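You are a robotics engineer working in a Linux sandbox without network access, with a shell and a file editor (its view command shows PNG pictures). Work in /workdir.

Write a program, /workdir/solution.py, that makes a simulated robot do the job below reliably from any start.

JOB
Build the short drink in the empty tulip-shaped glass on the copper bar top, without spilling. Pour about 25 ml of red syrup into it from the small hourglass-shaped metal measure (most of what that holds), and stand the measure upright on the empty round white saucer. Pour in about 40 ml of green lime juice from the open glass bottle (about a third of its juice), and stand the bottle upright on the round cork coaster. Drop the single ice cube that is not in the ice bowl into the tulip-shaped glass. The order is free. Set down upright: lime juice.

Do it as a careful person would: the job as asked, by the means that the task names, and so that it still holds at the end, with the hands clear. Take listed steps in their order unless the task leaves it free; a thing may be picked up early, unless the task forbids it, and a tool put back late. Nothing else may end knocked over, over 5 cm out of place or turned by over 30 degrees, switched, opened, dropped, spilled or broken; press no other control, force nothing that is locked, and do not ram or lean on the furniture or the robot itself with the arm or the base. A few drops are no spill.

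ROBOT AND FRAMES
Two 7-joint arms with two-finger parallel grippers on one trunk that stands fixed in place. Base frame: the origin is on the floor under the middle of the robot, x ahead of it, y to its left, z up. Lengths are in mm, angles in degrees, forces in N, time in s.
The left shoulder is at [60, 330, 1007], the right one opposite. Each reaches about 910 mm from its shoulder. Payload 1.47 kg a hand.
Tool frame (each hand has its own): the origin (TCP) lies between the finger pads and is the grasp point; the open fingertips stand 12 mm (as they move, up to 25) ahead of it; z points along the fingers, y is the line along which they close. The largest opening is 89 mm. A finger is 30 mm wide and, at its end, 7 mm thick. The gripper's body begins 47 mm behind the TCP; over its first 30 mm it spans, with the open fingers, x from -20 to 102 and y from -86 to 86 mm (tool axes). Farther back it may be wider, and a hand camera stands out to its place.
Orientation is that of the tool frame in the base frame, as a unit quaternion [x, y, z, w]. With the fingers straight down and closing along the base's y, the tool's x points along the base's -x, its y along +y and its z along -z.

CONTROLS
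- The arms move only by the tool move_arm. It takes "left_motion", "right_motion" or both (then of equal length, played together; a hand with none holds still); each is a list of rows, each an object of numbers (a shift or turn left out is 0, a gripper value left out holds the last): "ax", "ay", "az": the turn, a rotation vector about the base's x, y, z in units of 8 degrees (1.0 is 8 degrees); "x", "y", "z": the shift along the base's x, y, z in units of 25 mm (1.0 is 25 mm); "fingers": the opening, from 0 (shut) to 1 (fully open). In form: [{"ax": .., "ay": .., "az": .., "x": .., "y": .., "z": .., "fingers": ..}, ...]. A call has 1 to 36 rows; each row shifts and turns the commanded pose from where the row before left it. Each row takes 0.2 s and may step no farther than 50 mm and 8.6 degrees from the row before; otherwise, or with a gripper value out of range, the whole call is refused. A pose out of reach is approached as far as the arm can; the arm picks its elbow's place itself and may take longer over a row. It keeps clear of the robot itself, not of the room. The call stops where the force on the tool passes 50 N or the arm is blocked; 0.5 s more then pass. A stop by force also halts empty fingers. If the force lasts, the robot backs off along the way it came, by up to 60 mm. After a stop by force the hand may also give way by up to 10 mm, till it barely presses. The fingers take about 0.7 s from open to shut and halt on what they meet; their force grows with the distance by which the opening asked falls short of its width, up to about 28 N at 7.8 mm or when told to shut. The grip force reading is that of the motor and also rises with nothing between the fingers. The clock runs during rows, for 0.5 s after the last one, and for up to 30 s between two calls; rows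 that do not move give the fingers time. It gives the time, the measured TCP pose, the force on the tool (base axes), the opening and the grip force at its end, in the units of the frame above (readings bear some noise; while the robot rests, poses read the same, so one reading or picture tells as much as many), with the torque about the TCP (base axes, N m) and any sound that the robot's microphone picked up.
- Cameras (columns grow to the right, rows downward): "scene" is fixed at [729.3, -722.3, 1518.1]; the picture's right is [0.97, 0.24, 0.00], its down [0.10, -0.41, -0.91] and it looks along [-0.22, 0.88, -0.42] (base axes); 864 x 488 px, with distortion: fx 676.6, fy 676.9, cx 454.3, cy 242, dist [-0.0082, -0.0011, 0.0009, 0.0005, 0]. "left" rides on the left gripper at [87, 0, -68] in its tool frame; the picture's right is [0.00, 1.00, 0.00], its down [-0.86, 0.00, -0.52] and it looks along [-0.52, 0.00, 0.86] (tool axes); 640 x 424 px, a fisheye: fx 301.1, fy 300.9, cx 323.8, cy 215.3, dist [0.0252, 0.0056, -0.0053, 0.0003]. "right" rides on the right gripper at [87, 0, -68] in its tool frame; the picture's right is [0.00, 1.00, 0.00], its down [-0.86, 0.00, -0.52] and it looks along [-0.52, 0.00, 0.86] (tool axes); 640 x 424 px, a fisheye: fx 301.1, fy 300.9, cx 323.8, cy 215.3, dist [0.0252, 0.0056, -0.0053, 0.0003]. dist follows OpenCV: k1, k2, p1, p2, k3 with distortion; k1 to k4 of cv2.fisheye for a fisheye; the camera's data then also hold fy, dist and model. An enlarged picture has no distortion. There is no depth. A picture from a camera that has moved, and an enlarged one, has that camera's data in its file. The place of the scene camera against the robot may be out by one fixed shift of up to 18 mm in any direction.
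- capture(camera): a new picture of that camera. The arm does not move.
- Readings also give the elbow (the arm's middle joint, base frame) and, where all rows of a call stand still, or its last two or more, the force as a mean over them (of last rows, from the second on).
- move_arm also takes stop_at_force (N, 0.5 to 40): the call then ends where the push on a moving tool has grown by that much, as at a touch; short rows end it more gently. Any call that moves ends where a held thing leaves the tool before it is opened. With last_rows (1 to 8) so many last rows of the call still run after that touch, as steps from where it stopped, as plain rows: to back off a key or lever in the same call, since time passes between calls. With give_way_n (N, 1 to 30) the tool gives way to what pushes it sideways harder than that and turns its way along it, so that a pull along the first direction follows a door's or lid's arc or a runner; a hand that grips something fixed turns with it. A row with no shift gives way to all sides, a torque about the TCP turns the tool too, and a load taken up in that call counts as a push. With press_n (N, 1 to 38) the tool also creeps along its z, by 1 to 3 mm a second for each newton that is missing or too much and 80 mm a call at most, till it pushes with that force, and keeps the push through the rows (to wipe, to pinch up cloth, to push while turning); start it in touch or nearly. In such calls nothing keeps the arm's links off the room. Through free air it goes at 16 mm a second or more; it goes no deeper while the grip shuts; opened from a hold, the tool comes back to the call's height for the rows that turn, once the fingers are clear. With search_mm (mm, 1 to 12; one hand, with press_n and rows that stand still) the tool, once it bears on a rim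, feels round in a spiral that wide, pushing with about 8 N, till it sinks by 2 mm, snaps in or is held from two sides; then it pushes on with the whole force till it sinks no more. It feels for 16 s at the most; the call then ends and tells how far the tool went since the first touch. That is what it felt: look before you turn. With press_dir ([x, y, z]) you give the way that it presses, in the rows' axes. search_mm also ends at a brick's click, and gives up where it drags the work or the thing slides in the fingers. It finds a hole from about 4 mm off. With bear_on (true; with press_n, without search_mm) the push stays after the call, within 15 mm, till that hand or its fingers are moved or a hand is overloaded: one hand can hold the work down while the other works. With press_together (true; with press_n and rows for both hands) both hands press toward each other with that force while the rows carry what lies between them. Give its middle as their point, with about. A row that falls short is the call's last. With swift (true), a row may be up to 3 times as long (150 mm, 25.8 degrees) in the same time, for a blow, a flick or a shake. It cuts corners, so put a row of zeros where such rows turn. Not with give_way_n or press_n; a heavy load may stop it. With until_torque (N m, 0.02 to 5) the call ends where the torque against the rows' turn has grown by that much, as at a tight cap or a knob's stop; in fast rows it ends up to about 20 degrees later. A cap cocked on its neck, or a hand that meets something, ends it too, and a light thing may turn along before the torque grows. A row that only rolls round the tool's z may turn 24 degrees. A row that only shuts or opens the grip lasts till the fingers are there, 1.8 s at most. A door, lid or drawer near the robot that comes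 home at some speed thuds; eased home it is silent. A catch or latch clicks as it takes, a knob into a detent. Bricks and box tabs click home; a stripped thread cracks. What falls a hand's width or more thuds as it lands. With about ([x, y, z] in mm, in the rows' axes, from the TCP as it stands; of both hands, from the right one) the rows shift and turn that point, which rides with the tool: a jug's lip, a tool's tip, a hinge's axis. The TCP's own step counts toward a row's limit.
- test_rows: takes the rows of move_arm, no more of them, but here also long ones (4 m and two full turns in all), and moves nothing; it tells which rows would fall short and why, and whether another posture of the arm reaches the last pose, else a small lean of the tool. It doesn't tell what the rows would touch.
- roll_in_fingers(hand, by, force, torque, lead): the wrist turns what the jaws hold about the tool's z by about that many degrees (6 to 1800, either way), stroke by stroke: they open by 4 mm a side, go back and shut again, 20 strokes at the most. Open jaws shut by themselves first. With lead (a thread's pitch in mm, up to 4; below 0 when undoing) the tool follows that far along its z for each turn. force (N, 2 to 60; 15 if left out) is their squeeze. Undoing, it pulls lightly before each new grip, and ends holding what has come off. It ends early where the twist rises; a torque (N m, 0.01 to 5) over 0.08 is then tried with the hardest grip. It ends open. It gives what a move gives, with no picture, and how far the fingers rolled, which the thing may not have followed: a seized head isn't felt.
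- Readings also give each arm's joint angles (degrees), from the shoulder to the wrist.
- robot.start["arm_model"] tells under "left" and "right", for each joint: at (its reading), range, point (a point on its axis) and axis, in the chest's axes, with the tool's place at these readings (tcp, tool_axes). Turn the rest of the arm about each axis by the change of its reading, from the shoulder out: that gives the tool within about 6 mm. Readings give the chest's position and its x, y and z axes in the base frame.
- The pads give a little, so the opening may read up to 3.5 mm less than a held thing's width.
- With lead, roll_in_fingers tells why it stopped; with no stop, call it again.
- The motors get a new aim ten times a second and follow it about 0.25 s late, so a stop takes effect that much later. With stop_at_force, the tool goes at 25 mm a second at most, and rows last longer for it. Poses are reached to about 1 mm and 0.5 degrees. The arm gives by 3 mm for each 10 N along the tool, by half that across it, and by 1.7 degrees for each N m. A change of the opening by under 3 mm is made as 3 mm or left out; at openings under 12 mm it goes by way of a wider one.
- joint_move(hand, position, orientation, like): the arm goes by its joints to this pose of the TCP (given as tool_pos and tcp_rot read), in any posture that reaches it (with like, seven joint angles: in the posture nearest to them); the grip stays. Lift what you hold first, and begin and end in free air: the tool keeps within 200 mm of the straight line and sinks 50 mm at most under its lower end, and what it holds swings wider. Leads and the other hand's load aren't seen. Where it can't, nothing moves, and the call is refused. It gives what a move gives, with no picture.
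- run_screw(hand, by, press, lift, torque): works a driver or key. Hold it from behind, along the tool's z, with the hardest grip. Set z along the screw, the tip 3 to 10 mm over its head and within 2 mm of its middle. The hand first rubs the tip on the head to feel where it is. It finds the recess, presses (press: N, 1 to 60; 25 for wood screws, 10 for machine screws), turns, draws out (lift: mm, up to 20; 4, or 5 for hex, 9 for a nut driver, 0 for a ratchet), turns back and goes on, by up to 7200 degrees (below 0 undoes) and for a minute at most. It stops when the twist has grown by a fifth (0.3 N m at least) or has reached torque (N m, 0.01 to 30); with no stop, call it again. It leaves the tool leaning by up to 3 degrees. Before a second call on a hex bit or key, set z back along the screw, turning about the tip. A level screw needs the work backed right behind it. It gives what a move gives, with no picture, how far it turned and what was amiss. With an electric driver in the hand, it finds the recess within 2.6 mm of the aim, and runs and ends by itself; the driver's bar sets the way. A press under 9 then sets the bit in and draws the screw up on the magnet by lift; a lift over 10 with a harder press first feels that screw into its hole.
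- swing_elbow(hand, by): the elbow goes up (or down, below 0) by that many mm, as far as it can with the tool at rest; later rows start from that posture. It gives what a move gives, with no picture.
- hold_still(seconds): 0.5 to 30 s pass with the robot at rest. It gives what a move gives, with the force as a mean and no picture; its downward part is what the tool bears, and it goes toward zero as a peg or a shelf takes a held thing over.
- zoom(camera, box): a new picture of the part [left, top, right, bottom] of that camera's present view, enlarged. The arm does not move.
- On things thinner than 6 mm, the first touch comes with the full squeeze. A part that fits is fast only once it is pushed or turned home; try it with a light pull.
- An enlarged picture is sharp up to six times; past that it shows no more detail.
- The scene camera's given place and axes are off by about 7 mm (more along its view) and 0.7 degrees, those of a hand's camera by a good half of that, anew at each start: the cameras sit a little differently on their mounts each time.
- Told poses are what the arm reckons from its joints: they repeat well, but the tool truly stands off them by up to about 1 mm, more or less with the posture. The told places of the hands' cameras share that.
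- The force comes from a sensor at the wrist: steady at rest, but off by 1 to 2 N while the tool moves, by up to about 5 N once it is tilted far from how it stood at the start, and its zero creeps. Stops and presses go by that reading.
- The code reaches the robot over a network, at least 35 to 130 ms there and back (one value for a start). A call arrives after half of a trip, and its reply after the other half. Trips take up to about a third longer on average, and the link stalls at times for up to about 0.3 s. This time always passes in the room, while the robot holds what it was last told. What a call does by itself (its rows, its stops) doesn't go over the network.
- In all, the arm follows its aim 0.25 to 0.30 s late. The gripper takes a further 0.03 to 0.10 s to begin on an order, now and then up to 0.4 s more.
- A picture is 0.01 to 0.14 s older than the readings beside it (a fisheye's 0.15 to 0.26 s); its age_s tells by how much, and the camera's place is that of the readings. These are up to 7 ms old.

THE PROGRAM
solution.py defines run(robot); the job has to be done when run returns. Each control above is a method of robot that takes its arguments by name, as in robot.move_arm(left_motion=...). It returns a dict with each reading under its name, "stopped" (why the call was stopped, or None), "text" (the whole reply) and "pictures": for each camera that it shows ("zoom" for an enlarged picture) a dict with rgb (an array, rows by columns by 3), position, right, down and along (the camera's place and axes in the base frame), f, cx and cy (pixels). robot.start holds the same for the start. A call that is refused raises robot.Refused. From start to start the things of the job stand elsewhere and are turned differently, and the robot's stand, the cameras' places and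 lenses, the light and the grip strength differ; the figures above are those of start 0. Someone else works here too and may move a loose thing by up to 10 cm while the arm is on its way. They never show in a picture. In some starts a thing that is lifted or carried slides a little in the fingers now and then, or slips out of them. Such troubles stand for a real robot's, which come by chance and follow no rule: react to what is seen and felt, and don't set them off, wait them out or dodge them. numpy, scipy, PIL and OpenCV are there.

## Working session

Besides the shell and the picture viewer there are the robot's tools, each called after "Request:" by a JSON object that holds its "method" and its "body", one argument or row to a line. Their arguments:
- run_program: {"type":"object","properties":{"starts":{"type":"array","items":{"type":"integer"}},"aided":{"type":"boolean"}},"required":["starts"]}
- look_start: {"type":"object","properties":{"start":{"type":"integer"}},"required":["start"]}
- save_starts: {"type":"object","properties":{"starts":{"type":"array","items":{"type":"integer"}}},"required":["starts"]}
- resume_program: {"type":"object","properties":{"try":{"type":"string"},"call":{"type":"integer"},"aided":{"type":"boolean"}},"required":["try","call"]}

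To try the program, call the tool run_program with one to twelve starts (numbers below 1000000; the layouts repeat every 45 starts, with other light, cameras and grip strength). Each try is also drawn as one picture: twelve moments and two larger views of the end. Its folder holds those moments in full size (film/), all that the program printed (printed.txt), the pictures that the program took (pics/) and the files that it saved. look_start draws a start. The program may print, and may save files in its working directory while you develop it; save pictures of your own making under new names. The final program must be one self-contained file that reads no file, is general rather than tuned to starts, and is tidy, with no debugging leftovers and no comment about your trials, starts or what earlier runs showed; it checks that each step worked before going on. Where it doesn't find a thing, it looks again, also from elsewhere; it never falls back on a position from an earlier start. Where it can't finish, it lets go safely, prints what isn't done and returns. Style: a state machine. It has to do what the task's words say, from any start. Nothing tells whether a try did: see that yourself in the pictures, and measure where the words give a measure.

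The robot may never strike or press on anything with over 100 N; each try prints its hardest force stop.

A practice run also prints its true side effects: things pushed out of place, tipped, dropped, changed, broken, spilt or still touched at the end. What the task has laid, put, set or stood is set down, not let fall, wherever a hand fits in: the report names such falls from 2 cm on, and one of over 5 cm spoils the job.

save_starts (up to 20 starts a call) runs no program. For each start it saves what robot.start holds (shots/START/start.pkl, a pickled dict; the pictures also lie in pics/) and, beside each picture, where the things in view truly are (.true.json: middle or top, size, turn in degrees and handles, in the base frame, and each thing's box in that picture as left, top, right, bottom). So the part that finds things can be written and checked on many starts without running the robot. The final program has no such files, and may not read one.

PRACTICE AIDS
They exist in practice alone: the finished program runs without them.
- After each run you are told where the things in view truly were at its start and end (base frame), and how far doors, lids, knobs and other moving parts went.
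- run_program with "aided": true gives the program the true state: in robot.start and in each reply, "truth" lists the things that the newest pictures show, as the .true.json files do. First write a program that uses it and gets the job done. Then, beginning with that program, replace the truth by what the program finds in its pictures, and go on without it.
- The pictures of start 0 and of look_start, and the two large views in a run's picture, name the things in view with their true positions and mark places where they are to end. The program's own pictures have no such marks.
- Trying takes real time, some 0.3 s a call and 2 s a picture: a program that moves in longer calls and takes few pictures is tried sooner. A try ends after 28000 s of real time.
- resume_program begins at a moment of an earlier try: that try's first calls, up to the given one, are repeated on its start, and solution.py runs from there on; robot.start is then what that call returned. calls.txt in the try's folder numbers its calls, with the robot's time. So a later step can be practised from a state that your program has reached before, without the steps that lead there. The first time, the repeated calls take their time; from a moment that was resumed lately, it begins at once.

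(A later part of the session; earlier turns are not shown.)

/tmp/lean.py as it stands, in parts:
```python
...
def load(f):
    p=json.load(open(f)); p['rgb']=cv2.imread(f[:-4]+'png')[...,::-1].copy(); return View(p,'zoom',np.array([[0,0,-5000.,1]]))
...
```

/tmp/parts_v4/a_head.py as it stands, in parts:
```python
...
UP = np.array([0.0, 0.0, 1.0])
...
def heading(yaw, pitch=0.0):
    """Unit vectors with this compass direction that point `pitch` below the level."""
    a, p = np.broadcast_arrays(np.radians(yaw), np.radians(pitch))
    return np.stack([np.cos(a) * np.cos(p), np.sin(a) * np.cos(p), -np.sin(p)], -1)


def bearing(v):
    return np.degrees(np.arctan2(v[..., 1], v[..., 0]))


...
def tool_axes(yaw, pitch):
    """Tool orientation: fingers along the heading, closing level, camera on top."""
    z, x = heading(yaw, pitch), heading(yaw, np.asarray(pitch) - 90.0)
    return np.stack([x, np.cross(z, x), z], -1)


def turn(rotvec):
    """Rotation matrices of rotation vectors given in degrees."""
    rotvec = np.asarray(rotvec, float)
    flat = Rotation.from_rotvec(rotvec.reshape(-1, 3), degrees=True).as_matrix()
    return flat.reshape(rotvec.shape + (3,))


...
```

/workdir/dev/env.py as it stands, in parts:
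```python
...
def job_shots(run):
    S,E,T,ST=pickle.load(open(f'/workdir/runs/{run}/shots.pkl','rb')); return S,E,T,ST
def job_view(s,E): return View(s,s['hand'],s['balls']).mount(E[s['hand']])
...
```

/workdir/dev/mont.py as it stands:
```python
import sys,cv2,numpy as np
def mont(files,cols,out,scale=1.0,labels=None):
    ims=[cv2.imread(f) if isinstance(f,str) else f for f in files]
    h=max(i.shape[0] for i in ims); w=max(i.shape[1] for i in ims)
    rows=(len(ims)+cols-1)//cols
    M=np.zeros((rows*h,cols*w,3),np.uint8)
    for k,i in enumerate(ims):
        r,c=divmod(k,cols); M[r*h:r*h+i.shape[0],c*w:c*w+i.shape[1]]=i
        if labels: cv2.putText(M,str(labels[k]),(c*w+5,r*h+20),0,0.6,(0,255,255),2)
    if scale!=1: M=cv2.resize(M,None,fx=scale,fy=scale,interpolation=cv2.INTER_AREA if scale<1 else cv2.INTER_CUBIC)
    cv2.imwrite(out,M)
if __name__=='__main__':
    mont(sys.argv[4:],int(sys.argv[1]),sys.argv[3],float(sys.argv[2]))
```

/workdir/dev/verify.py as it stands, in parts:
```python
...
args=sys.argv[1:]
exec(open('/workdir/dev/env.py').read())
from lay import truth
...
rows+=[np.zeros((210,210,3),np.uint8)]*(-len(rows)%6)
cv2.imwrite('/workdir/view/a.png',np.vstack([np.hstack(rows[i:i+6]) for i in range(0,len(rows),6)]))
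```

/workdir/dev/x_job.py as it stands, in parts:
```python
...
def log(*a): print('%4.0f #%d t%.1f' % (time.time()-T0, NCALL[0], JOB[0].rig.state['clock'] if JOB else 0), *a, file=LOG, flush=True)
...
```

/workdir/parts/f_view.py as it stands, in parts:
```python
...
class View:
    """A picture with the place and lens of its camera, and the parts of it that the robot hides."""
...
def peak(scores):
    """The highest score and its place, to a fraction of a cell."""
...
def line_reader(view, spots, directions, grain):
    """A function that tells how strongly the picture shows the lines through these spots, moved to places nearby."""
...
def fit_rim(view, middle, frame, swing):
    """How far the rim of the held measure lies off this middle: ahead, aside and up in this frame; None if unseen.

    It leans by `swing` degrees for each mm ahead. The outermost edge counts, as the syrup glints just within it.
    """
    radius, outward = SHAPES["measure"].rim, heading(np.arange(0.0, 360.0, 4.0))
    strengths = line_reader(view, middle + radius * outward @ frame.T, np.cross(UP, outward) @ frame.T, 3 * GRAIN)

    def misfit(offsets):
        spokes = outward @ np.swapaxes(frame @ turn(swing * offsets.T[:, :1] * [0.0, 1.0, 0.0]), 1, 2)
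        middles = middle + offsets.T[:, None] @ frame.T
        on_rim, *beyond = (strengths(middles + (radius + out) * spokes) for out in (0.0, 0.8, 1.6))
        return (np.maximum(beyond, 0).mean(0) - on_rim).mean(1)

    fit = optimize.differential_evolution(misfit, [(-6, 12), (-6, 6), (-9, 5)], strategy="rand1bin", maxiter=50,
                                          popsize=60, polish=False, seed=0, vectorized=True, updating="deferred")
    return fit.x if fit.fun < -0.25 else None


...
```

Request:
{"method": "run_program", "body": {
  "starts": [195,168,171,119],
  "aided": true
}}

```text
start 195: the program ran to its end; ended at 496 s after 289 calls; force stops 0; side effects: none; picture: runs/085_start195/film.png
truly, at the start (base frame, mm): spirit measure middle [612.0, 333.0, 984.0], turned 158.0 degrees; tulip glass middle [559.0, 95.0, 995.0], turned -157.0 degrees; saucer middle [756.0, 224.0, 950.0], turned 150.0 degrees; lime juice bottle middle [403.0, 16.0, 1025.0], turned 136.0 degrees; coaster middle [762.0, 26.0, 943.0], turned -73.0 degrees; ice cube middle [474.0, 114.0, 952.0], turned -111.0 degrees; mint sprig middle [438.0, 390.0, 1106.0], turned 64.0 degrees; nozzle cap middle [525.0, -288.0, 1113.0], turned 90.0 degrees; juice cup middle [472.0, -182.0, 975.0], turned 90.0 degrees; hibiscus syrup bottle middle [525.0, -288.0, 1021.0], turned 90.0 degrees; cocktail strainer middle [418.0, -271.0, 947.0], turned 90.0 degrees; long mocktail middle [438.0, 390.0, 1018.0], turned 90.0 degrees; tin lid middle [666.0, -156.0, 1085.0], turned 118.0 degrees; bottle cap middle [406.0, 516.0, 1106.0], turned 100.0 degrees; nozzle cap middle [489.0, 486.0, 1113.0], turned 90.0 degrees; tea tin middle [666.0, -156.0, 1015.0], turned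 118.0 degrees
truly, at the end (base frame, mm): spirit measure middle [824.0, 199.0, 990.0], turned 112.0 degrees; tulip glass middle [559.0, 95.0, 995.0], turned -157.0 degrees; saucer middle [823.0, 199.0, 950.0], turned 149.0 degrees; lime juice bottle middle [403.0, 16.0, 1025.0], turned 136.0 degrees; coaster middle [762.0, 26.0, 943.0], turned -73.0 degrees; ice cube middle [474.0, 114.0, 952.0], turned -111.0 degrees; bottle cap middle [406.0, 516.0, 1106.0], turned 100.0 degrees; nozzle cap middle [489.0, 486.0, 1113.0], turned 90.0 degrees; tea carafe middle [460.0, -660.0, 1065.0], turned 90.0 degrees; tin lid middle [627.0, 485.0, 1085.0], turned 59.0 degrees; steel straw middle [435.0, -780.0, 1043.0], turned 108.0 degrees; steel straw middle [440.0, -788.0, 1043.0], turned -38.0 degrees; steel straw middle [415.0, -810.0, 1044.0], turned -144.0 degrees; mint sprig middle [438.0, 390.0, 1106.0], turned 64.0 degrees; shaker top middle [450.0, -535.0, 1004.0], turned 90.0 degrees; highball glass middle [630.0, -635.0, 1018.0], turned 90.0 degrees
Setback in state STAND: the saucer is not seen where it was.

start 168: the program ran to its end; ended at 327 s after 183 calls; force stops 0; side effects: spilled 16 ml or g; something was spilt; picture: runs/085_start168/film.png
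truly, at the start (base frame, mm): spirit measure middle [687.0, 257.0, 984.0], turned 101.0 degrees; tulip glass middle [385.0, -42.0, 995.0], turned -4.0 degrees; saucer middle [832.0, 344.0, 950.0], turned 74.0 degrees; lime juice bottle middle [603.0, 130.0, 1025.0], turned 91.0 degrees; coaster middle [643.0, 16.0, 943.0], turned 80.0 degrees; ice cube middle [484.0, 141.0, 952.0], turned -93.0 degrees; nozzle cap middle [525.0, -288.0, 1113.0], turned 90.0 degrees; mint sprig middle [438.0, 390.0, 1106.0], turned 64.0 degrees; juice cup middle [472.0, -182.0, 975.0], turned 90.0 degrees; hibiscus syrup bottle middle [525.0, -288.0, 1021.0], turned 90.0 degrees; cocktail strainer middle [418.0, -271.0, 947.0], turned 90.0 degrees; tin lid middle [666.0, -156.0, 1085.0], turned 118.0 degrees; bottle cap middle [406.0, 516.0, 1106.0], turned 100.0 degrees; long mocktail middle [438.0, 390.0, 1018.0], turned 90.0 degrees; nozzle cap middle [489.0, 486.0, 1113.0], turned 90.0 degrees; tea tin middle [666.0, -156.0, 1015.0], turned 118.0 degrees
truly, at the end (base frame, mm): spirit measure middle [830.0, 344.0, 990.0], turned 102.0 degrees; tulip glass middle [388.0, -48.0, 995.0], turned -5.0 degrees; saucer middle [832.0, 344.0, 950.0], turned 74.0 degrees; lime juice bottle middle [603.0, 130.0, 1025.0], turned 91.0 degrees; coaster middle [643.0, 16.0, 943.0], turned 80.0 degrees; ice cube middle [484.0, 141.0, 952.0], turned -93.0 degrees; bottle cap middle [406.0, 516.0, 1106.0], turned 100.0 degrees; nozzle cap middle [489.0, 486.0, 1113.0], turned 90.0 degrees; tea carafe middle [460.0, -660.0, 1065.0], turned 90.0 degrees; tin lid middle [627.0, 485.0, 1085.0], turned 59.0 degrees; steel straw middle [435.0, -780.0, 1043.0], turned 108.0 degrees; steel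 straw middle [440.0, -788.0, 1043.0], turned -38.0 degrees; steel straw middle [415.0, -810.0, 1044.0], turned -144.0 degrees; mint sprig middle [438.0, 390.0, 1106.0], turned 64.0 degrees; shaker top middle [450.0, -535.0, 1004.0], turned 90.0 degrees; highball glass middle [630.0, -635.0, 1018.0], turned 90.0 degrees

start 171: the program ran to its end; ended at 254 s after 150 calls; force stops 0; side effects: none; picture: runs/085_start171/film.png
truly, at the start (base frame, mm): spirit measure middle [581.0, 326.0, 984.0], turned 64.0 degrees; tulip glass middle [539.0, 1.0, 995.0], turned 3.0 degrees; saucer middle [808.0, 184.0, 950.0], turned -3.0 degrees; lime juice bottle middle [429.0, 68.0, 1025.0], turned -30.0 degrees; coaster middle [562.0, 189.0, 943.0], turned -90.0 degrees; ice cube middle [482.0, -65.0, 952.0], turned 155.0 degrees; mint sprig middle [438.0, 390.0, 1106.0], turned 64.0 degrees; long mocktail middle [438.0, 390.0, 1018.0], turned 90.0 degrees; bottle cap middle [406.0, 516.0, 1106.0], turned 100.0 degrees; nozzle cap middle [489.0, 486.0, 1113.0], turned 90.0 degrees; nozzle cap middle [525.0, -288.0, 1113.0], turned 90.0 degrees; juice cup middle [472.0, -182.0, 975.0], turned 90.0 degrees; glass bottle middle [406.0, 516.0, 1025.0], turned 100.0 degrees; tea syrup bottle middle [489.0, 486.0, 1021.0], turned 90.0 degrees; hibiscus syrup bottle middle [525.0, -288.0, 1021.0], turned 90.0 degrees; tin lid middle [666.0, -156.0, 1085.0], turned 118.0 degrees
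truly, at the end (base frame, mm): spirit measure middle [804.0, 184.0, 990.0], turned 53.0 degrees; tulip glass middle [539.0, 1.0, 995.0], turned 3.0 degrees; saucer middle [808.0, 184.0, 950.0], turned -3.0 degrees; lime juice bottle middle [429.0, 68.0, 1025.0], turned -30.0 degrees; coaster middle [562.0, 189.0, 943.0], turned -90.0 degrees; ice cube middle [482.0, -65.0, 952.0], turned 155.0 degrees; bottle cap middle [406.0, 516.0, 1106.0], turned 100.0 degrees; nozzle cap middle [489.0, 486.0, 1113.0], turned 90.0 degrees; tea carafe middle [460.0, -660.0, 1065.0], turned 90.0 degrees; tin lid middle [627.0, 485.0, 1085.0], turned 59.0 degrees; steel straw middle [435.0, -780.0, 1043.0], turned 108.0 degrees; mint sprig middle [438.0, 390.0, 1106.0], turned 64.0 degrees; shaker top middle [450.0, -535.0, 1004.0], turned 90.0 degrees; highball glass middle [630.0, -635.0, 1018.0], turned 90.0 degrees; tea syrup bottle middle [489.0, 486.0, 1021.0], turned 90.0 degrees; glass bottle middle [406.0, 516.0, 1025.0], turned 100.0 degrees

start 119: the program ran to its end; ended at 244 s after 153 calls; force stops 0; side effects: none; picture: runs/085_start119/film.png
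truly, at the start (base frame, mm): spirit measure middle [382.0, 141.0, 984.0], turned -33.0 degrees; tulip glass middle [457.0, -48.0, 995.0], turned 167.0 degrees; saucer middle [715.0, 280.0, 950.0], turned -123.0 degrees; lime juice bottle middle [518.0, 259.0, 1025.0], turned 41.0 degrees; coaster middle [686.0, 10.0, 943.0], turned -66.0 degrees; ice cube middle [503.0, 103.0, 952.0], turned -158.0 degrees; mint sprig middle [438.0, 390.0, 1106.0], turned 64.0 degrees; long mocktail middle [438.0, 390.0, 1018.0], turned 90.0 degrees; bottle cap middle [406.0, 516.0, 1106.0], turned 100.0 degrees; nozzle cap middle [525.0, -288.0, 1113.0], turned 90.0 degrees; nozzle cap middle [489.0, 486.0, 1113.0], turned 90.0 degrees; juice cup middle [472.0, -182.0, 975.0], turned 90.0 degrees; hibiscus syrup bottle middle [525.0, -288.0, 1021.0], turned 90.0 degrees; glass bottle middle [406.0, 516.0, 1025.0], turned 100.0 degrees; cocktail strainer middle [418.0, -271.0, 947.0], turned 90.0 degrees; tea syrup bottle middle [489.0, 486.0, 1021.0], turned 90.0 degrees
truly, at the end (base frame, mm): spirit measure middle [713.0, 278.0, 990.0], turned -45.0 degrees; tulip glass middle [457.0, -48.0, 995.0], turned 167.0 degrees; saucer middle [715.0, 280.0, 950.0], turned -123.0 degrees; lime juice bottle middle [518.0, 259.0, 1025.0], turned 41.0 degrees; coaster middle [686.0, 10.0, 943.0], turned -66.0 degrees; ice cube middle [503.0, 103.0, 952.0], turned -158.0 degrees; bottle cap middle [406.0, 516.0, 1106.0], turned 100.0 degrees; nozzle cap middle [489.0, 486.0, 1113.0], turned 90.0 degrees; tea carafe middle [460.0, -660.0, 1065.0], turned 90.0 degrees; steel straw middle [435.0, -780.0, 1043.0], turned 108.0 degrees; steel straw middle [440.0, -788.0, 1043.0], turned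 -38.0 degrees; tin lid middle [627.0, 485.0, 1085.0], turned 59.0 degrees; steel straw middle [415.0, -810.0, 1044.0], turned -144.0 degrees; shaker top middle [450.0, -535.0, 1004.0], turned 90.0 degrees; mint sprig middle [438.0, 390.0, 1106.0], turned 64.0 degrees; highball glass middle [630.0, -635.0, 1018.0], turned 90.0 degrees
```

```bash
cd /workdir && grep -vE "no aim|find " runs/085_start168/log.txt | cut -c1-190 | tail -50; for d in runs/085_start1{95,71,19}; do echo == $d; grep -E "rim|STRAIGHTEN|TROUBLE|in hand|poured|lowered|confirm measure|drift|plan " $d/log.txt | cut -c1-150; done
```

```text
   2 #0 t0.0 SURVEY
 205 #93 t100.1 PLAN
 242 #93 t100.1    plan mLP>S w27 p24 c11.8 | bLP>S w71 p20 c6.7 | cR>S w26 p46 c3.5
 242 #93 t100.1 TAKE
 255 #102 t141.4    confirm measure match 0.35 off [0.1 0. ] err [-3.1 -1.1]
 260 #105 t146.9    rim [ 0.7 -1.3 -1.5] lean 0.0 true tilt 0 pitch 24.1 w 28.7
 264 #106 t151.5 BRING measure left width 29.2
 320 #112 t192.1    rim [ 3.8 -1.  -7. ] lean 6.1 true tilt 3 pitch 24.1 w 26.9
 320 #112 t192.1 STRAIGHTEN measure left width 26.9
 327 #113 t197.9 BRING measure left width 26.9
 330 #114 t197.9    rim [ 0.2  0.3 -2.6] lean 0.4 true tilt 3 pitch 18.0 w 26.9
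 342 #116 t206.1    rim [0.7 0.8 3.6] lean 1.2 true tilt 1 pitch 18.0 w 25.7
 353 #118 t213.7    rim [1.  0.8 4.2] lean 1.5 true tilt 1 pitch 18.0 w 25.7
 364 #120 t221.9    rim [ 2.2 -0.2  0.7] lean 3.4 true tilt 1 pitch 18.0 w 25.7
 364 #120 t221.9 STRAIGHTEN measure left width 25.7
 370 #121 t226.8 BRING measure left width 25.7
 373 #122 t226.8    rim [ 0.8  0.2 -1.1] lean 1.2 true tilt 5 pitch 14.5 w 25.7
 379 #124 t232.4    rim [-1.   1.1  3. ] lean -1.6 true tilt 4 pitch 14.5 w 25.7
 383 #126 t234.7    rim [ 0.6  0.1 -0.7] lean 1.0 true tilt 5 pitch 14.5 w 25.7
 383 #126 t234.7 POUR measure left width 25.7
 389 #129 t240.9    refused joint_move was refused: it found no way there; nothing moved
 389 #129 t240.9    step right to [-106.8  -29.5   20.   143.1   37.9  140.8 -150.9] got [ -74.   -26.5   -4.3  127.5   27.1  117.9 -115.4] off inf
 393 #131 t244.2    refused joint_move was refused: it found no way there; nothing moved
 393 #131 t244.2    step right to [-106.8  -29.5   20.   143.1   37.9  140.8 -150.9] got [ -81.9  -27.9    1.2  131.5   36.1  142.2 -153.7] off inf
 395 #132 t245.7    refused joint_move was refused: it found no way there; nothing moved
 395 #132 t245.7    step right to [-101.5  -32.3   21.5  141.4   24.1  135.5 -153.5] got [ -80.8  -24.7   -3.1  136.1   26.4  140.3 -159.7] off inf
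 398 #133 t247.3    refused joint_move was refused: it found no way there; nothing moved
 398 #133 t247.3    step right to [-106.8  -29.5   20.   143.1   37.9  140.8 -150.9] got [ -98.3  -25.    10.7  144.8   40.9  121.7 -163.7] off inf
 399 #134 t248.9    refused joint_move was refused: it found no way there; nothing moved
 399 #134 t248.9    step right to [-106.8  -29.5   20.   143.1   37.9  140.8 -150.9] got [-104.2  -23.3   -1.4  143.1   39.   139.4 -164.4] off inf
 401 #135 t250.4    refused joint_move was refused: it found no way there; nothing moved
 401 #135 t250.4    step right to [-104.7  -27.3   19.1  145.2   44.9  146.4 -155.3] got [-100.3  -23.1    1.9  146.3   49.7  143.6 -160.5] off inf
 409 #140 t259.0    watch right away 519 elev 25 from -116 hidden 0.00
 410 #141 t259.0    confirm glass match 0.46 off [ 0.1 -3.1] err [-2.3 -3. ]
 412 #143 t260.3    in hand before tilt 5 middle off [ 4.1 -1.   5.7] w 25.7 F 24
 416 #144 t262.0    MOVED tulip glass [385.0, -42.0, 995.0] [375.0, -11.0, 998.0]
 424 #146 t267.1    MOVED tulip glass [375.0, -11.0, 998.0] [388.0, -48.0, 995.0]
 428 #149 t268.7    level 0.0 -> 52.9, poured 116.2 ml
 430 #151 t270.1    in hand poured tilt 4 middle off [ 3.1 -0.8  5.6] w 25.7 F 24
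 438 #154 t277.7 DELIVER measure left width 25.7
 458 #158 t293.6 STAND measure left width 25.7
 463 #161 t300.1    watch right away 712 elev 36 from -105 hidden 0.50
 464 #162 t300.1    confirm saucer match 0.52 off [-0.6 -1.5] err [-3.4 -1.7]
 472 #166 t310.9    lowered [0.4 0.5 6.9]
 477 #170 t316.3    confirm measure match 0.35 off [-0.7 -0.8] err [-1.5 -1. ]
 483 #177 t327.3 END {'bottle': 40.0} {'bottle', 'cube'}
== runs/085_start195
 247 #97 t99.2    plan mLP>S w27 p29 c9.9 | bLP>S w71 p16 c6.7 | cR>S w26 p50 c3.6
 258 #104 t137.4    confirm measure match 0.35 off [ 0.2 -0.5] err [ 0.9 -0.9]
 262 #107 t143.0    rim [ 0.9 -2.  -0.8] lean 0.0 true tilt 0 pitch 29.3 w 28.3
 324 #120 t192.6    in hand before tilt 0 middle off [0.5 0.5 0.8] w 28.0 F 27
 340 #126 t201.0    level 0.0 -> 19.9, poured 24.3 ml
 341 #128 t202.3    in hand poured tilt 1 middle off [ 0.6 -0.3  0.7] w 28.0 F 27
 364 #142 t229.8   TROUBLE the saucer is not seen where it was
 389 #156 t266.1    lowered [-0.3  0.1  4.3]
 529 #251 t371.6    plan mL>S w27 p29 c5.5 | bRP>S w71 p16 c7.2 | cR>S w26 p52 c3.7
 547 #258 t410.2    confirm measure match 0.29 off [0.4 0. ] err [ 1.6 -0.5]
 607 #276 t478.8    lowered [0.4 0.4 1.5]
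 612 #280 t483.9    confirm measure match 0.31 off [ 1.6 -0.8] err [ 1.8 -1.1]
== runs/085_start171
 243 #95 t97.5    plan mLP>S w27 p23 c7.4 | bLP>S w71 p18 c5.3 | cL>S w26 p45 c4.4
 254 #101 t134.8    confirm measure match 0.44 off [ 0.5 -0.8] err [0.9 0.6]
 258 #104 t140.2    rim [-1.1 -1.  -0.1] lean -0.0 true tilt 0 pitch 23.3 w 27.6
 329 #119 t200.3    in hand before tilt 1 middle off [-0.7 -0.4 -1.5] w 27.2 F 27
 343 #125 t208.5    level 0.0 -> 20.2, poured 25.2 ml
 345 #127 t209.8    in hand poured tilt 3 middle off [-2.2  0.1 -1.2] w 26.0 F 24
 371 #144 t244.7    lowered [-0.8  0.7  3.4]
 376 #148 t250.5    confirm measure match 0.37 off [-3.5 -1.8] err [ 1.4 -0. ]
== runs/085_start119
 246 #97 t98.9    plan mLP>S w27 p20 c5.4 | bLP>S w71 p11 c6.2 | cL>S w26 p54 c3.8
 257 #102 t136.5    confirm measure match 0.37 off [-0.2  0.3] err [-1.2  0.7]
 261 #105 t142.6    rim [ 0.4  1.3 -0.1] lean 0.0 true tilt 0 pitch 20.1 w 28.0
 316 #118 t188.0    in hand before tilt 1 middle off [ 0.8 -0.4  0.3] w 28.0 F 27
 330 #124 t196.3    level 0.0 -> 19.4, poured 22.8 ml
 332 #126 t197.5    in hand poured tilt 4 middle off [-2.4 -0.1  1.3] w 25.2 F 27
 361 #143 t235.3    lowered [-0.3  0.3  3.7]
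 366 #147 t240.3    confirm measure match 0.45 off [-2.7 -2.1] err [-1.7  0.9]
```

View /workdir/runs/085_start168/film.png

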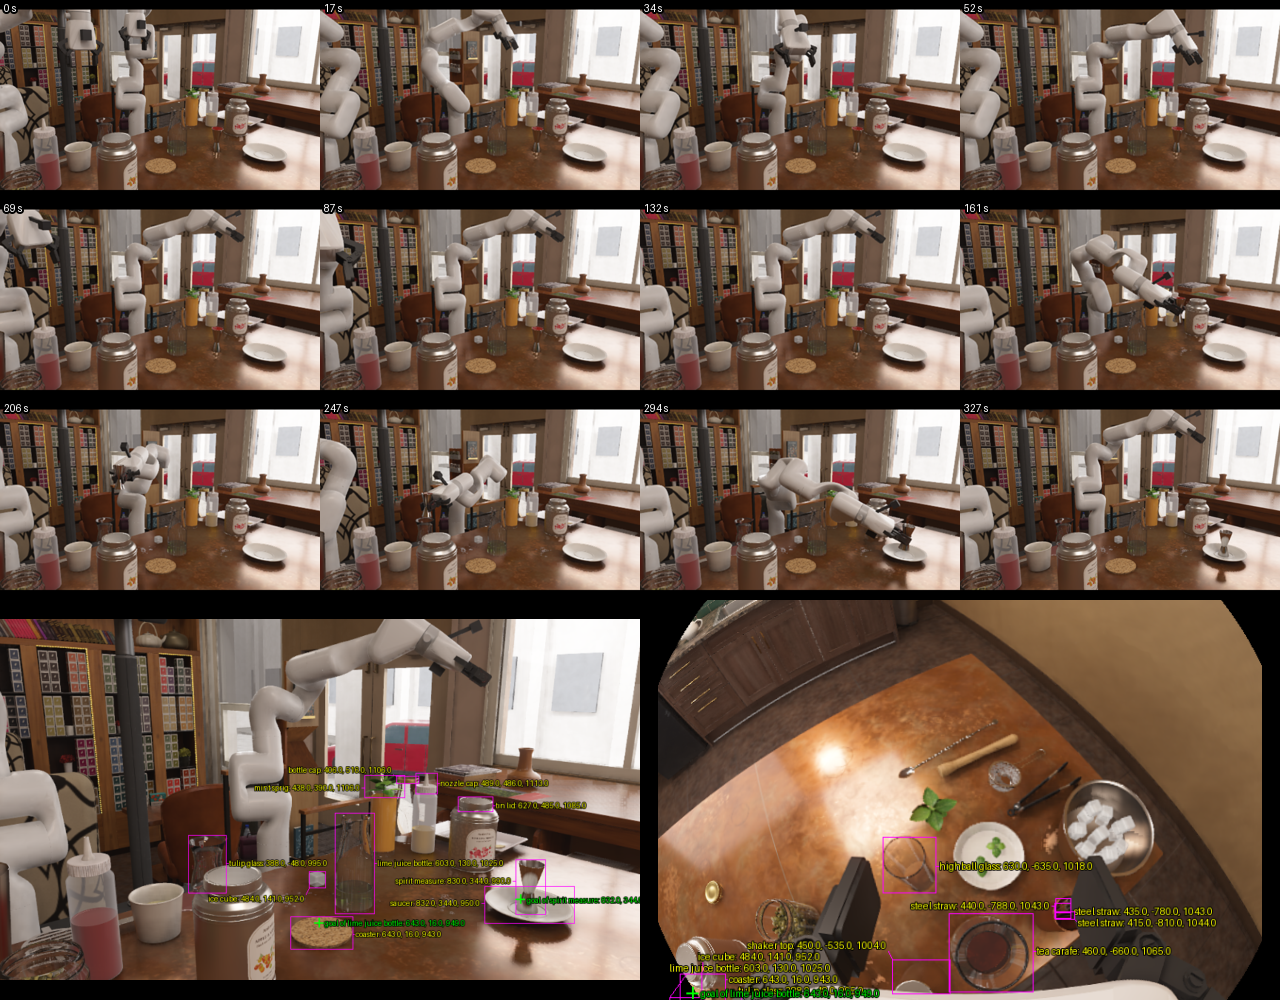

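```bash
cd /workdir && export OMP_NUM_THREADS=1 OPENBLAS_NUM_THREADS=1 && cat > /tmp/pk7.py <<'E'
exec(open('/workdir/dev/env.py').read())
S,E,T,ST=job_shots(sys.argv[1])
ims=[]
for s in S:
    if s['hold'] and s['hold'][0]=='measure' and s['hand']==s['hold'][1] and s.get('model')!='fisheye' and s['state'] in('take','bring'):
        im=cv2.resize(s['rgb'][...,::-1],(400,400),interpolation=cv2.INTER_AREA); cv2.putText(im,f"#{s['call']} t{s['truth']['measure']['tilt']} p{s['hold'][2]['pitch']:.0f}",(3,16),0,0.6,(255,255,0),2); ims.append(im)
ims+=[ims[0]*0]*(-len(ims)%4)
cv2.imwrite('view/a.png',np.vstack([np.hstack(ims[i:i+4]) for i in range(0,len(ims),4)]))
E
python3 /tmp/pk7.py 085_start168; cp dev/solution_clean_v4.py solution.py
```

```text
(no output)
```

View /workdir/view/a.png

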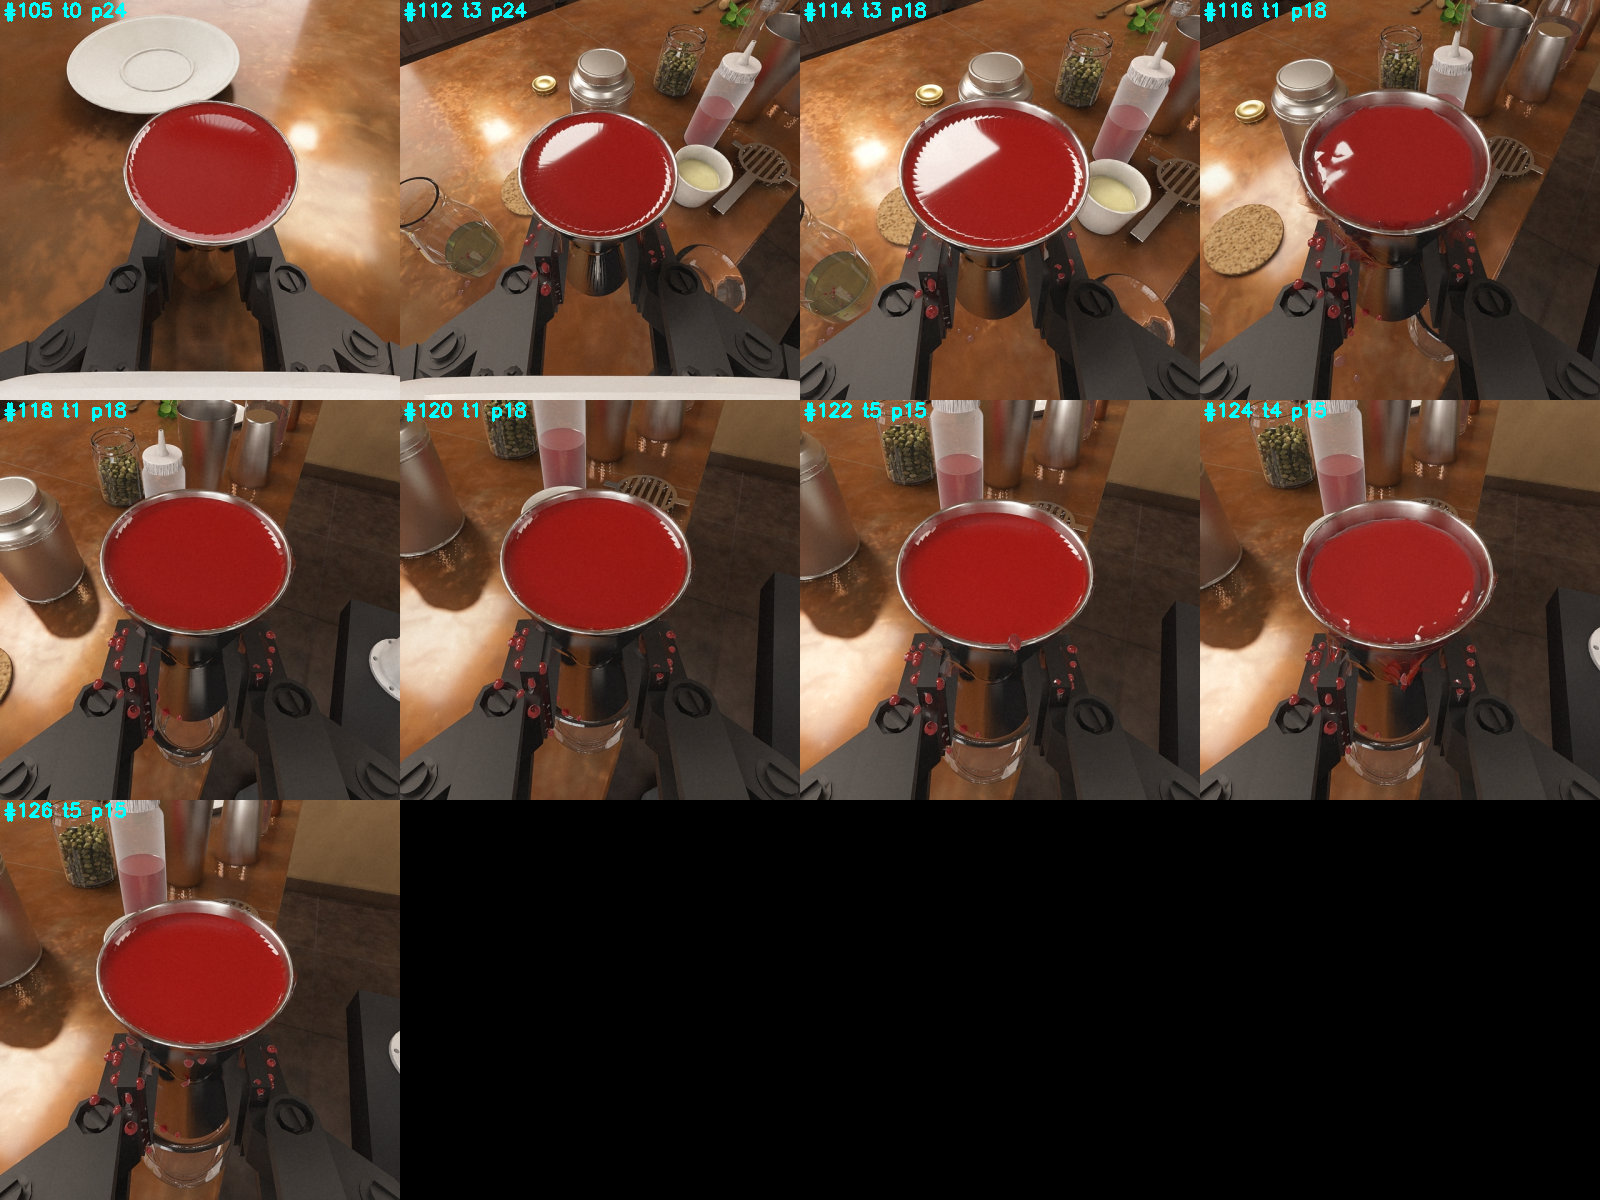

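```bash
cd /workdir && export OMP_NUM_THREADS=1 OPENBLAS_NUM_THREADS=1 && cat > /tmp/pk8.py <<'E'
exec(open('/workdir/dev/env.py').read())
import re,json
LEAN={'084_start168':{114:3,116:3,118:3,120:3,122:3},'084_start171':{113:1,115:5,117:5,119:5},'085_start168':{112:3,114:3,116:5,118:5,120:5,122:5,124:5,126:5}}
SETS=[]
for d in sorted(glob.glob('runs/08[45]_*')):
    run=d[5:]; S,E,T,ST=job_shots(run); W={int(m[0]):float(m[1]) for m in re.findall(r'#(\d+) t\S+\s+rim .* w (\S+)',open(d+'/log.txt').read())}; L=[]
    for s in S:
        if s['call'] in W and s.get('model')!='fisheye':
            if not L: foot,pitch=s['hold'][2]['foot'],s['hold'][2]['pitch']
            v=job_view(s,E); p,R=s['poses'][s['hand']]; ax=tool_axes(0.,pitch)
            L.append((s['call'],dict(rgb=v.rgb,position=v.position,right=v.axes[0],down=v.axes[1],along=v.axes[2],f=v.focal[0],cx=v.centre[0],cy=v.centre[1]),p+R@(foot+88*ax[2]),R@ax.T,W[s['call']],LEAN.get(run,{}).get(s['call'],0)))
    if len(L)>1: SETS.append((run,L))
old=dict(pickle.load(open('/tmp/sets.pkl','rb')))
for r in ('081','082','083'):
    W=[float(x) for x in re.findall(r' w (\S+)',open(f'runs/{r}_start195/printed.txt').read())]; L=[]
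    for (a,c,f,R,t),w in zip(old[r],W):
        fw=heading(bearing(R[:,1])+90.0); L.append((a,c,f+88*UP,np.stack([fw,np.cross(UP,fw),UP],1),w,t))
    SETS.append((r,L))
pickle.dump(SETS,open('/tmp/sets2.pkl','wb')); print([(r,len(L)) for r,L in SETS])
E
python3 /tmp/pk8.py; cat > /tmp/pk9.py <<'E'
exec(open('/workdir/dev/env.py').read())
SETS=[(r,[(a,View(c,'zoom',np.zeros((0,4))),*rest) for a,c,*rest in L]) for r,L in pickle.load(open('/tmp/sets2.pkl','rb'))]
def fit(view,middle,frame,swing,sink,grain,lam,outs=(0.8,1.6)):
    radius,outward=22.,heading(np.arange(0.,360.,4.))
    strengths=line_reader(view,middle+radius*outward@frame.T,np.cross(UP,outward)@frame.T,grain)
    def score(X):
        spokes=outward@np.swapaxes(frame@turn(swing*X[:,:1]*[0.,1.,0.]),1,2); m=middle+X[:,None]@frame.T
        s=strengths(m+radius*spokes)
        if lam: s=s-lam*np.mean([np.maximum(strengths(m+(radius+o)*spokes),0) for o in outs],0)
        return s.mean(1)
    if sink is None:
        r=optimize.differential_evolution(lambda x:-score(x.T),[(-6,6),(-6,6),(-5,4)],strategy='rand1bin',maxiter=40,popsize=50,polish=False,seed=0,vectorized=True,updating='deferred'); return r.x,-r.fun
    g=np.stack(np.meshgrid(np.arange(-3,12,.25),np.arange(-2,2.1,.25),[-sink],indexing='ij'),-1)[:,:,0]
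    m,i=peak(score(g.reshape(-1,3)).reshape(g.shape[:2])); return g[0,0]+np.r_[i*.25,0],m
for cfg in ((3.6,1.0),(3.6,0.5),(2.4,0.5,(1.2,2.0)),(2.4,1.0,(1.2,2.0)),(2.4,0),(1.6,0),(1.6,0.7,(1.8,2.6))):
    E0,E1=[],[]; txt=''
    for run,L in SETS:
        out=''
        for k,(a,v,mid,fr,w,t) in enumerate(L):
            if k==0: ref,m=fit(v,mid,fr,0,None,*cfg); w0=w; out+=f' {ref}'; continue
            sink=1.25*np.clip(w0-max(w,25.9),0,None)
            x,m=fit(v,mid+fr@ref,fr,1.6,sink,*cfg); l=1.6*x[0]; (E1 if w0-w>0.8 else E0).append(l-t); out+=f' {t}:{l:.1f}'
        txt+=f'\n     {run}{out}'
    E0,E1=np.array(E0),np.array(E1)
    print(cfg,'still: mean %.2f sd %.2f range %.1f %.1f | slid: mean %.2f sd %.2f range %.1f %.1f'%(E0.mean(),E0.std(),E0.min(),E0.max(),E1.mean(),E1.std(),E1.min(),E1.max()),txt if cfg in((3.6,1.0),(2.4,0)) else '')
E
python3 /tmp/pk9.py
```

```text
[('084_start119', 6), ('084_start168', 9), ('084_start171', 9), ('084_start185', 8), ('084_start195', 8), ('084_start196', 5), ('085_start168', 9), ('081', 10), ('082', 10), ('083', 10)]
(3.6, 1.0) still: mean -0.02 sd 0.75 range -1.6 1.9 | slid: mean 0.41 sd 1.50 range -1.0 4.5 
     084_start119 [ 0.3  0.5 -0.3] 0:-0.1 0:-0.4 0:-0.5 0:-1.4 0:-1.6
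     084_start168 [ 0.8 -0.9 -1.6] 0:-0.2 0:-0.6 0:-0.3 3:2.0 3:2.6 3:2.2 3:2.5 3:3.3
     084_start171 [-1.2 -2.  -0.7] 0:-0.1 0:-0.5 0:-0.4 0:0.4 1:0.5 5:4.9 5:4.6 5:5.3
     084_start185 [-1.1 -0.9 -1.1] 0:-0.1 0:-0.2 0:-0.5 0:-0.3 0:-0.4 0:-0.6 0:-0.5
     084_start195 [-0.5 -1.5 -1. ] 0:0.5 0:0.3 0:1.3 0:1.9 0:1.9 0:1.8 0:0.7
     084_start196 [ 1.4  0.6 -1.8] 0:-0.0 0:-0.1 0:-0.1 0:-0.7
     085_start168 [ 0.7 -1.3 -1.6] 3:2.4 3:2.4 5:7.7 5:9.5 5:8.4 5:8.7 5:8.9 5:9.2
     081 [ 3.9 -1.8 -3.5] 0:0.0 0:-0.1 0:0.0 3:2.8 2:1.7 2:2.4 6:5.3 6:6.4 8:8.3
     082 [ 3.9 -1.8 -3.5] 0:0.1 2:1.8 1:0.9 4:4.3 4:4.3 4:4.3 9:8.8 9:8.8 9:8.8
     083 [ 3.9 -1.8 -3.5] 0:0.1 0:0.0 3:2.6 6:5.4 6:5.6 6:5.6 6:5.7 8:7.8 8:7.8
(3.6, 0.5) still: mean 0.03 sd 0.67 range -1.2 1.9 | slid: mean 0.54 sd 1.67 range -0.9 5.0 
(2.4, 0.5, (1.2, 2.0)) still: mean 0.09 sd 0.73 range -1.1 2.2 | slid: mean 0.56 sd 1.63 range -1.0 4.6 
(2.4, 1.0, (1.2, 2.0)) still: mean 0.08 sd 0.73 range -1.2 1.9 | slid: mean 0.46 sd 1.49 range -1.0 4.5 
(2.4, 0) still: mean 0.05 sd 1.17 range -3.9 2.7 | slid: mean 1.15 sd 1.63 range -1.0 5.3 
     084_start119 [ 1.3  0.1 -2.9] 0:0.0 0:-0.1 0:-0.4 0:-0.9 0:-1.1
     084_start168 [ 0.6 -1.  -2.1] 0:-0.1 0:-0.1 0:-0.3 3:2.0 3:2.6 3:2.3 3:3.6 3:4.2
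     084_start171 [-0.7 -2.  -3.1] 0:0.3 0:-0.3 0:-0.5 0:0.6 1:0.6 5:6.1 5:5.6 5:5.7
     084_start185 [ 0.3 -0.2 -3.6] 0:-0.3 0:-0.3 0:-0.9 0:-0.8 0:-1.1 0:-1.0 0:-0.6
     084_start195 [-0.3 -1.6 -3.7] 0:0.5 0:0.1 0:2.7 0:2.4 0:2.4 0:2.2 0:1.1
     084_start196 [ 5.8 -0.1 -5. ] 0:-0.2 0:-0.1 0:-0.1 0:-3.9
     085_start168 [ 0.9 -1.3 -2.1] 3:4.3 3:4.1 5:9.1 5:9.8 5:9.5 5:10.0 5:9.6 5:10.3
     081 [ 4.2 -1.7 -5. ] 0:0.8 0:0.7 0:0.2 3:3.6 2:2.4 2:3.2 6:6.3 6:7.3 8:9.1
     082 [ 4.6 -1.4 -5. ] 0:0.6 2:2.1 1:1.3 4:4.3 4:4.5 4:4.4 9:9.2 9:9.1 9:9.1
     083 [ 4.2 -1.7 -5. ] 0:-0.1 0:0.7 3:4.0 6:6.4 6:6.3 6:6.4 6:7.1 8:8.6 8:8.7
(1.6, 0) still: mean 0.10 sd 1.15 range -3.9 2.9 | slid: mean 0.44 sd 0.98 range -2.1 2.7 
(1.6, 0.7, (1.8, 2.6)) still: mean 0.25 sd 0.86 range -0.9 2.7 | slid: mean 0.92 sd 1.56 range -1.2 4.8 
```

```bash
cd /workdir && ls dev; cat dev/x_res*.py 2>/dev/null; for r in 085_start168 084_start171 084_start195 084_start168; do echo $r; grep -E "TAKE|BRING" runs/$r/log.txt | head -2; sed -n 100,108p runs/$r/calls.txt | tr '\n' ';'; echo; done
```

```text
base.py
build.py
cam.py
carve.py
carve2.py
crop.py
draw.py
env.py
hull.py
ikfit.py
kin.py
last.sh
lay.py
lay2.py
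links.pkl
mont.py
nullfit.py
nullfit2.py
offjob.py
offplan.py
offreal.py
p.py
shots.py
solution_clean_v1.py
solution_clean_v2.py
solution_clean_v3.py
solution_clean_v4.py
static.py
variant.json
verify.py
x_common.py
x_drip.py
x_e1.py
x_e2.py
x_e3.py
x_exp.py
x_from.py
x_hand.py
x_inj.py
x_inj2.py
x_job.py
x_lean.py
x_lift.py
x_lift2.py
x_null.py
x_pour.py
x_resume1.py
x_rim.py
x_shoot.py
x_slosh.py
x_stop.py
x_syr.py

def fill_start(robot):
    if True:
        robot.start['arm_model'] = {'left': {'at': [47.09, -23.22, -6.28, 76.26, -3.08, 126.76, -140.57], 'range': [[-175.0, 175.0], [-116.0, 118.0], [-175.0, 175.0], [-3.0, 181.0], [-175.0, 175.0], [-95.0, 178.0], [-175.0, 175.0]], 'point': [[60.0, 330.0, 0.0], [60.0, 330.0, 0.0], [-18.6, 414.6, 269.3], [18.2, 383.4, 289.8], [196.8, 241.7, 557.0], [196.8, 241.7, 557.0], [255.5, 193.4, 460.0]], 'axis': [[0.0, 0.0, -1.0], [0.7324, 0.6809, 0.0], [0.2684, -0.2887, -0.919], [0.6596, 0.7504, -0.0431], [-0.6182, 0.509, -0.599], [0.6357, 0.7719, -0.0001], [-0.0005, 0.0005, 1.0]], 'slides': [False, False, False, False, False, False, False], 'tcp': [255.6, 193.3, 310.2], 'tool_axes': [[-1.0, 0.0008, -0.0005], [0.0008, 1.0, -0.0005], [0.0005, -0.0005, -1.0]]}, 'right': {'at': [24.13, 22.49, 20.38, 36.14, -8.95, 122.42, -141.76], 'range': [[-175.0, 175.0], [-116.0, 118.0], [-175.0, 175.0], [-3.0, 181.0], [-175.0, 175.0], [-95.0, 178.0], [-175.0, 175.0]], 'point': [[60.0, -330.0, 0.0], [60.0, -330.0, 0.0], [162.3, -284.2, 270.7], [196.3, -248.9, 251.9], [399.2, -104.9, 499.7], [399.2, -104.9, 499.7], [458.6, -57.8, 402.6]], 'axis': [[0.0, 0.0, 1.0], [-0.4087, 0.9127, 0.0], [0.3491, 0.1563, 0.924], [-0.6769, 0.7239, 0.1332], [0.6641, 0.5225, 0.5347], [-0.6192, 0.7852, 0.0018], [-0.0024, 0.0004, -1.0]], 'slides': [False, False, False,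 False, False, False, False], 'tcp': [458.2, -57.7, 252.8], 'tool_axes': [[-1.0, -0.0004, 0.0024], [-0.0004, 1.0, 0.0004], [-0.0024, 0.0004, -1.0]]}}
        pics = {'scene': {'position': [1352.5, -144.3, 1458.1], 'right': [0.3188, 0.9478, 0.0], 'down': [0.3995, -0.1343, -0.9069], 'along': [-0.8595, 0.2891, -0.4214], 'f': 530.5, 'cx': 454.3, 'cy': 242.0, 'fy': 530.7, 'dist': [-0.0082, -0.0011, 0.0009, 0.0005, 0.0], 'model': 'radial', 'age_s': 0.105}, 'right': {'position': [370.7, -57.9, 1326.6], 'right': [-0.0021, 1.0, -0.0], 'down': [0.8577, 0.0017, 0.514], 'along': [0.514, 0.001, -0.8577], 'f': 301.1, 'cx': 323.8, 'cy': 215.3, 'fy': 300.9, 'dist': [0.0252, 0.0056, -0.0053, 0.0003], 'model': 'fisheye', 'age_s': 0.156}, 'left': {'position': [168.2, 192.3, 1384.6], 'right': [-0.0009, 1.0, -0.0009], 'down': [0.8563, 0.0013, 0.5164], 'along': [0.5164, -0.0004, -0.8563], 'f': 301.1, 'cx': 323.8, 'cy': 215.3, 'fy': 300.9, 'dist': [0.0252, 0.0056, -0.0053, 0.0003], 'model': 'fisheye', 'age_s': 0.221}}
        robot.start['pictures'] = {k: dict({a: np.array(b) if isinstance(b, list) else b for a, b in v.items()}, rgb=np.zeros({'scene': (488, 864, 3), 'right': (424, 640, 3), 'left': (424, 640, 3)}[k], np.uint8)) for k, v in pics.items()}
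085_start168
 242 #93 t100.1 TAKE
 264 #106 t151.5 BRING measure left width 29.2
100 140.4 s joint_move;101 141.4 s hold_still;102 141.5 s capture;103 144.4 s move_arm;104 146.9 s move_arm;105 147.0 s zoom;106 151.5 s move_arm;107 160.6 s move_arm;108 168.5 s move_arm;
084_start171
 318 #95 t99.2 TAKE
 351 #104 t146.7 BRING measure left width 27.6
100 136.8 s capture;101 139.5 s move_arm;102 142.1 s move_arm;103 142.2 s zoom;104 146.7 s move_arm;105 148.2 s zoom;106 155.9 s move_arm;107 156.0 s zoom;108 163.7 s move_arm;
084_start195
 319 #97 t101.3 TAKE
 355 #106 t148.4 BRING measure left width 28.0
100 137.2 s joint_move;101 138.3 s hold_still;102 138.3 s capture;103 141.2 s move_arm;104 143.8 s move_arm;105 143.9 s zoom;106 148.4 s move_arm;107 150.3 s zoom;108 158.4 s move_arm;
084_start168
 308 #94 t95.8 TAKE
 347 #107 t146.9 BRING measure left width 29.2
100 134.4 s joint_move;101 135.4 s joint_move;102 136.4 s hold_still;103 136.5 s capture;104 139.5 s move_arm;105 142.3 s move_arm;106 142.4 s zoom;107 146.9 s move_arm;108 148.4 s zoom;
```

```bash
cd /workdir && cat dev/x_from.py | cut -c1-220; for r in 085_start168 084_start171 084_start195 084_start168 084_start119 084_start185; do ls -la runs/$r/*.pkl | awk '{print $5,$9}' | tr '\n' ' '; echo; done
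```

```text
def MAKE(robot):
    d = '/workdir/runs/' + FROM[0]; n = FROM[1]; start = int(FROM[0].split('start')[1]); NCALL[0] = n
    robot.start = {**pickle.load(open(f'/workdir/shots/{start}/start.pkl', 'rb')), **robot.hold_still(seconds=0.5), 'pictures': pickle.load(open(f'/workdir/shots/{start}/start.pkl', 'rb'))['pictures']}
    job = Job(robot)
    try: s = pickle.loads(pickle.load(open(d + '/snaps.pkl', 'rb'))[n])
    except FileNotFoundError:
        things, yaw, (_, to_pour, to_stand) = pickle.load(open(d + f'/plan{n}.pkl', 'rb'))
        s = dict(state='plan', heights=np.load(d + f'/heights{n}.npy'), room=(things, yaw), errors=pickle.load(open(d + '/shots.pkl', 'rb'))[1],
                 rests={h: job.rig.joints(h) for h in HANDS}, job=dict(to_pour=to_pour, to_stand=to_stand), moves=[], hold=None)
    HEIGHTS[0] = s['heights']; vars(job).update(s['job']); job.scout.errors, job.scout.rests = s['errors'], s['rests']
    job.room = s['room'] and Room(Room.field_of(s['heights'].astype(np.float32)), *s['room'])
    job.moves = [Move(*m[:4], Batch(m[4])) for m in s['moves']]
    if s['hold']:
        job.hold = Hold.__new__(Hold); vars(job.hold).update({k: Batch(v) if k in ('plan', 'hint') and v else v for k, v in s['hold'].items()}, rig=job.rig, scout=job.scout, room=job.room, pace=BRIMFUL if s['hold']['name
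    first = [State[s['state'].upper()]]; survey = job.survey
    job.survey = lambda: first.pop() if first else survey()
    return job
153398 runs/085_start168/joints.pkl 2258 runs/085_start168/plan93.pkl 40644381 runs/085_start168/shots.pkl 1762001 runs/085_start168/snaps.pkl 
131650 runs/084_start171/joints.pkl 2258 runs/084_start171/plan95.pkl 40638445 runs/084_start171/shots.pkl 1368372 runs/084_start171/snaps.pkl 
125526 runs/084_start195/joints.pkl 2258 runs/084_start195/plan97.pkl 39406769 runs/084_start195/shots.pkl 1368372 runs/084_start195/snaps.pkl 
137422 runs/084_start168/joints.pkl 2258 runs/084_start168/plan94.pkl 40641609 runs/084_start168/shots.pkl 1368372 runs/084_start168/snaps.pkl 
124055 runs/084_start119/joints.pkl 2258 runs/084_start119/plan96.pkl 36937784 runs/084_start119/shots.pkl 976491 runs/084_start119/snaps.pkl 
126921 runs/084_start185/joints.pkl 2258 runs/084_start185/plan96.pkl 39403256 runs/084_start185/shots.pkl 976491 runs/084_start185/snaps.pkl 
```

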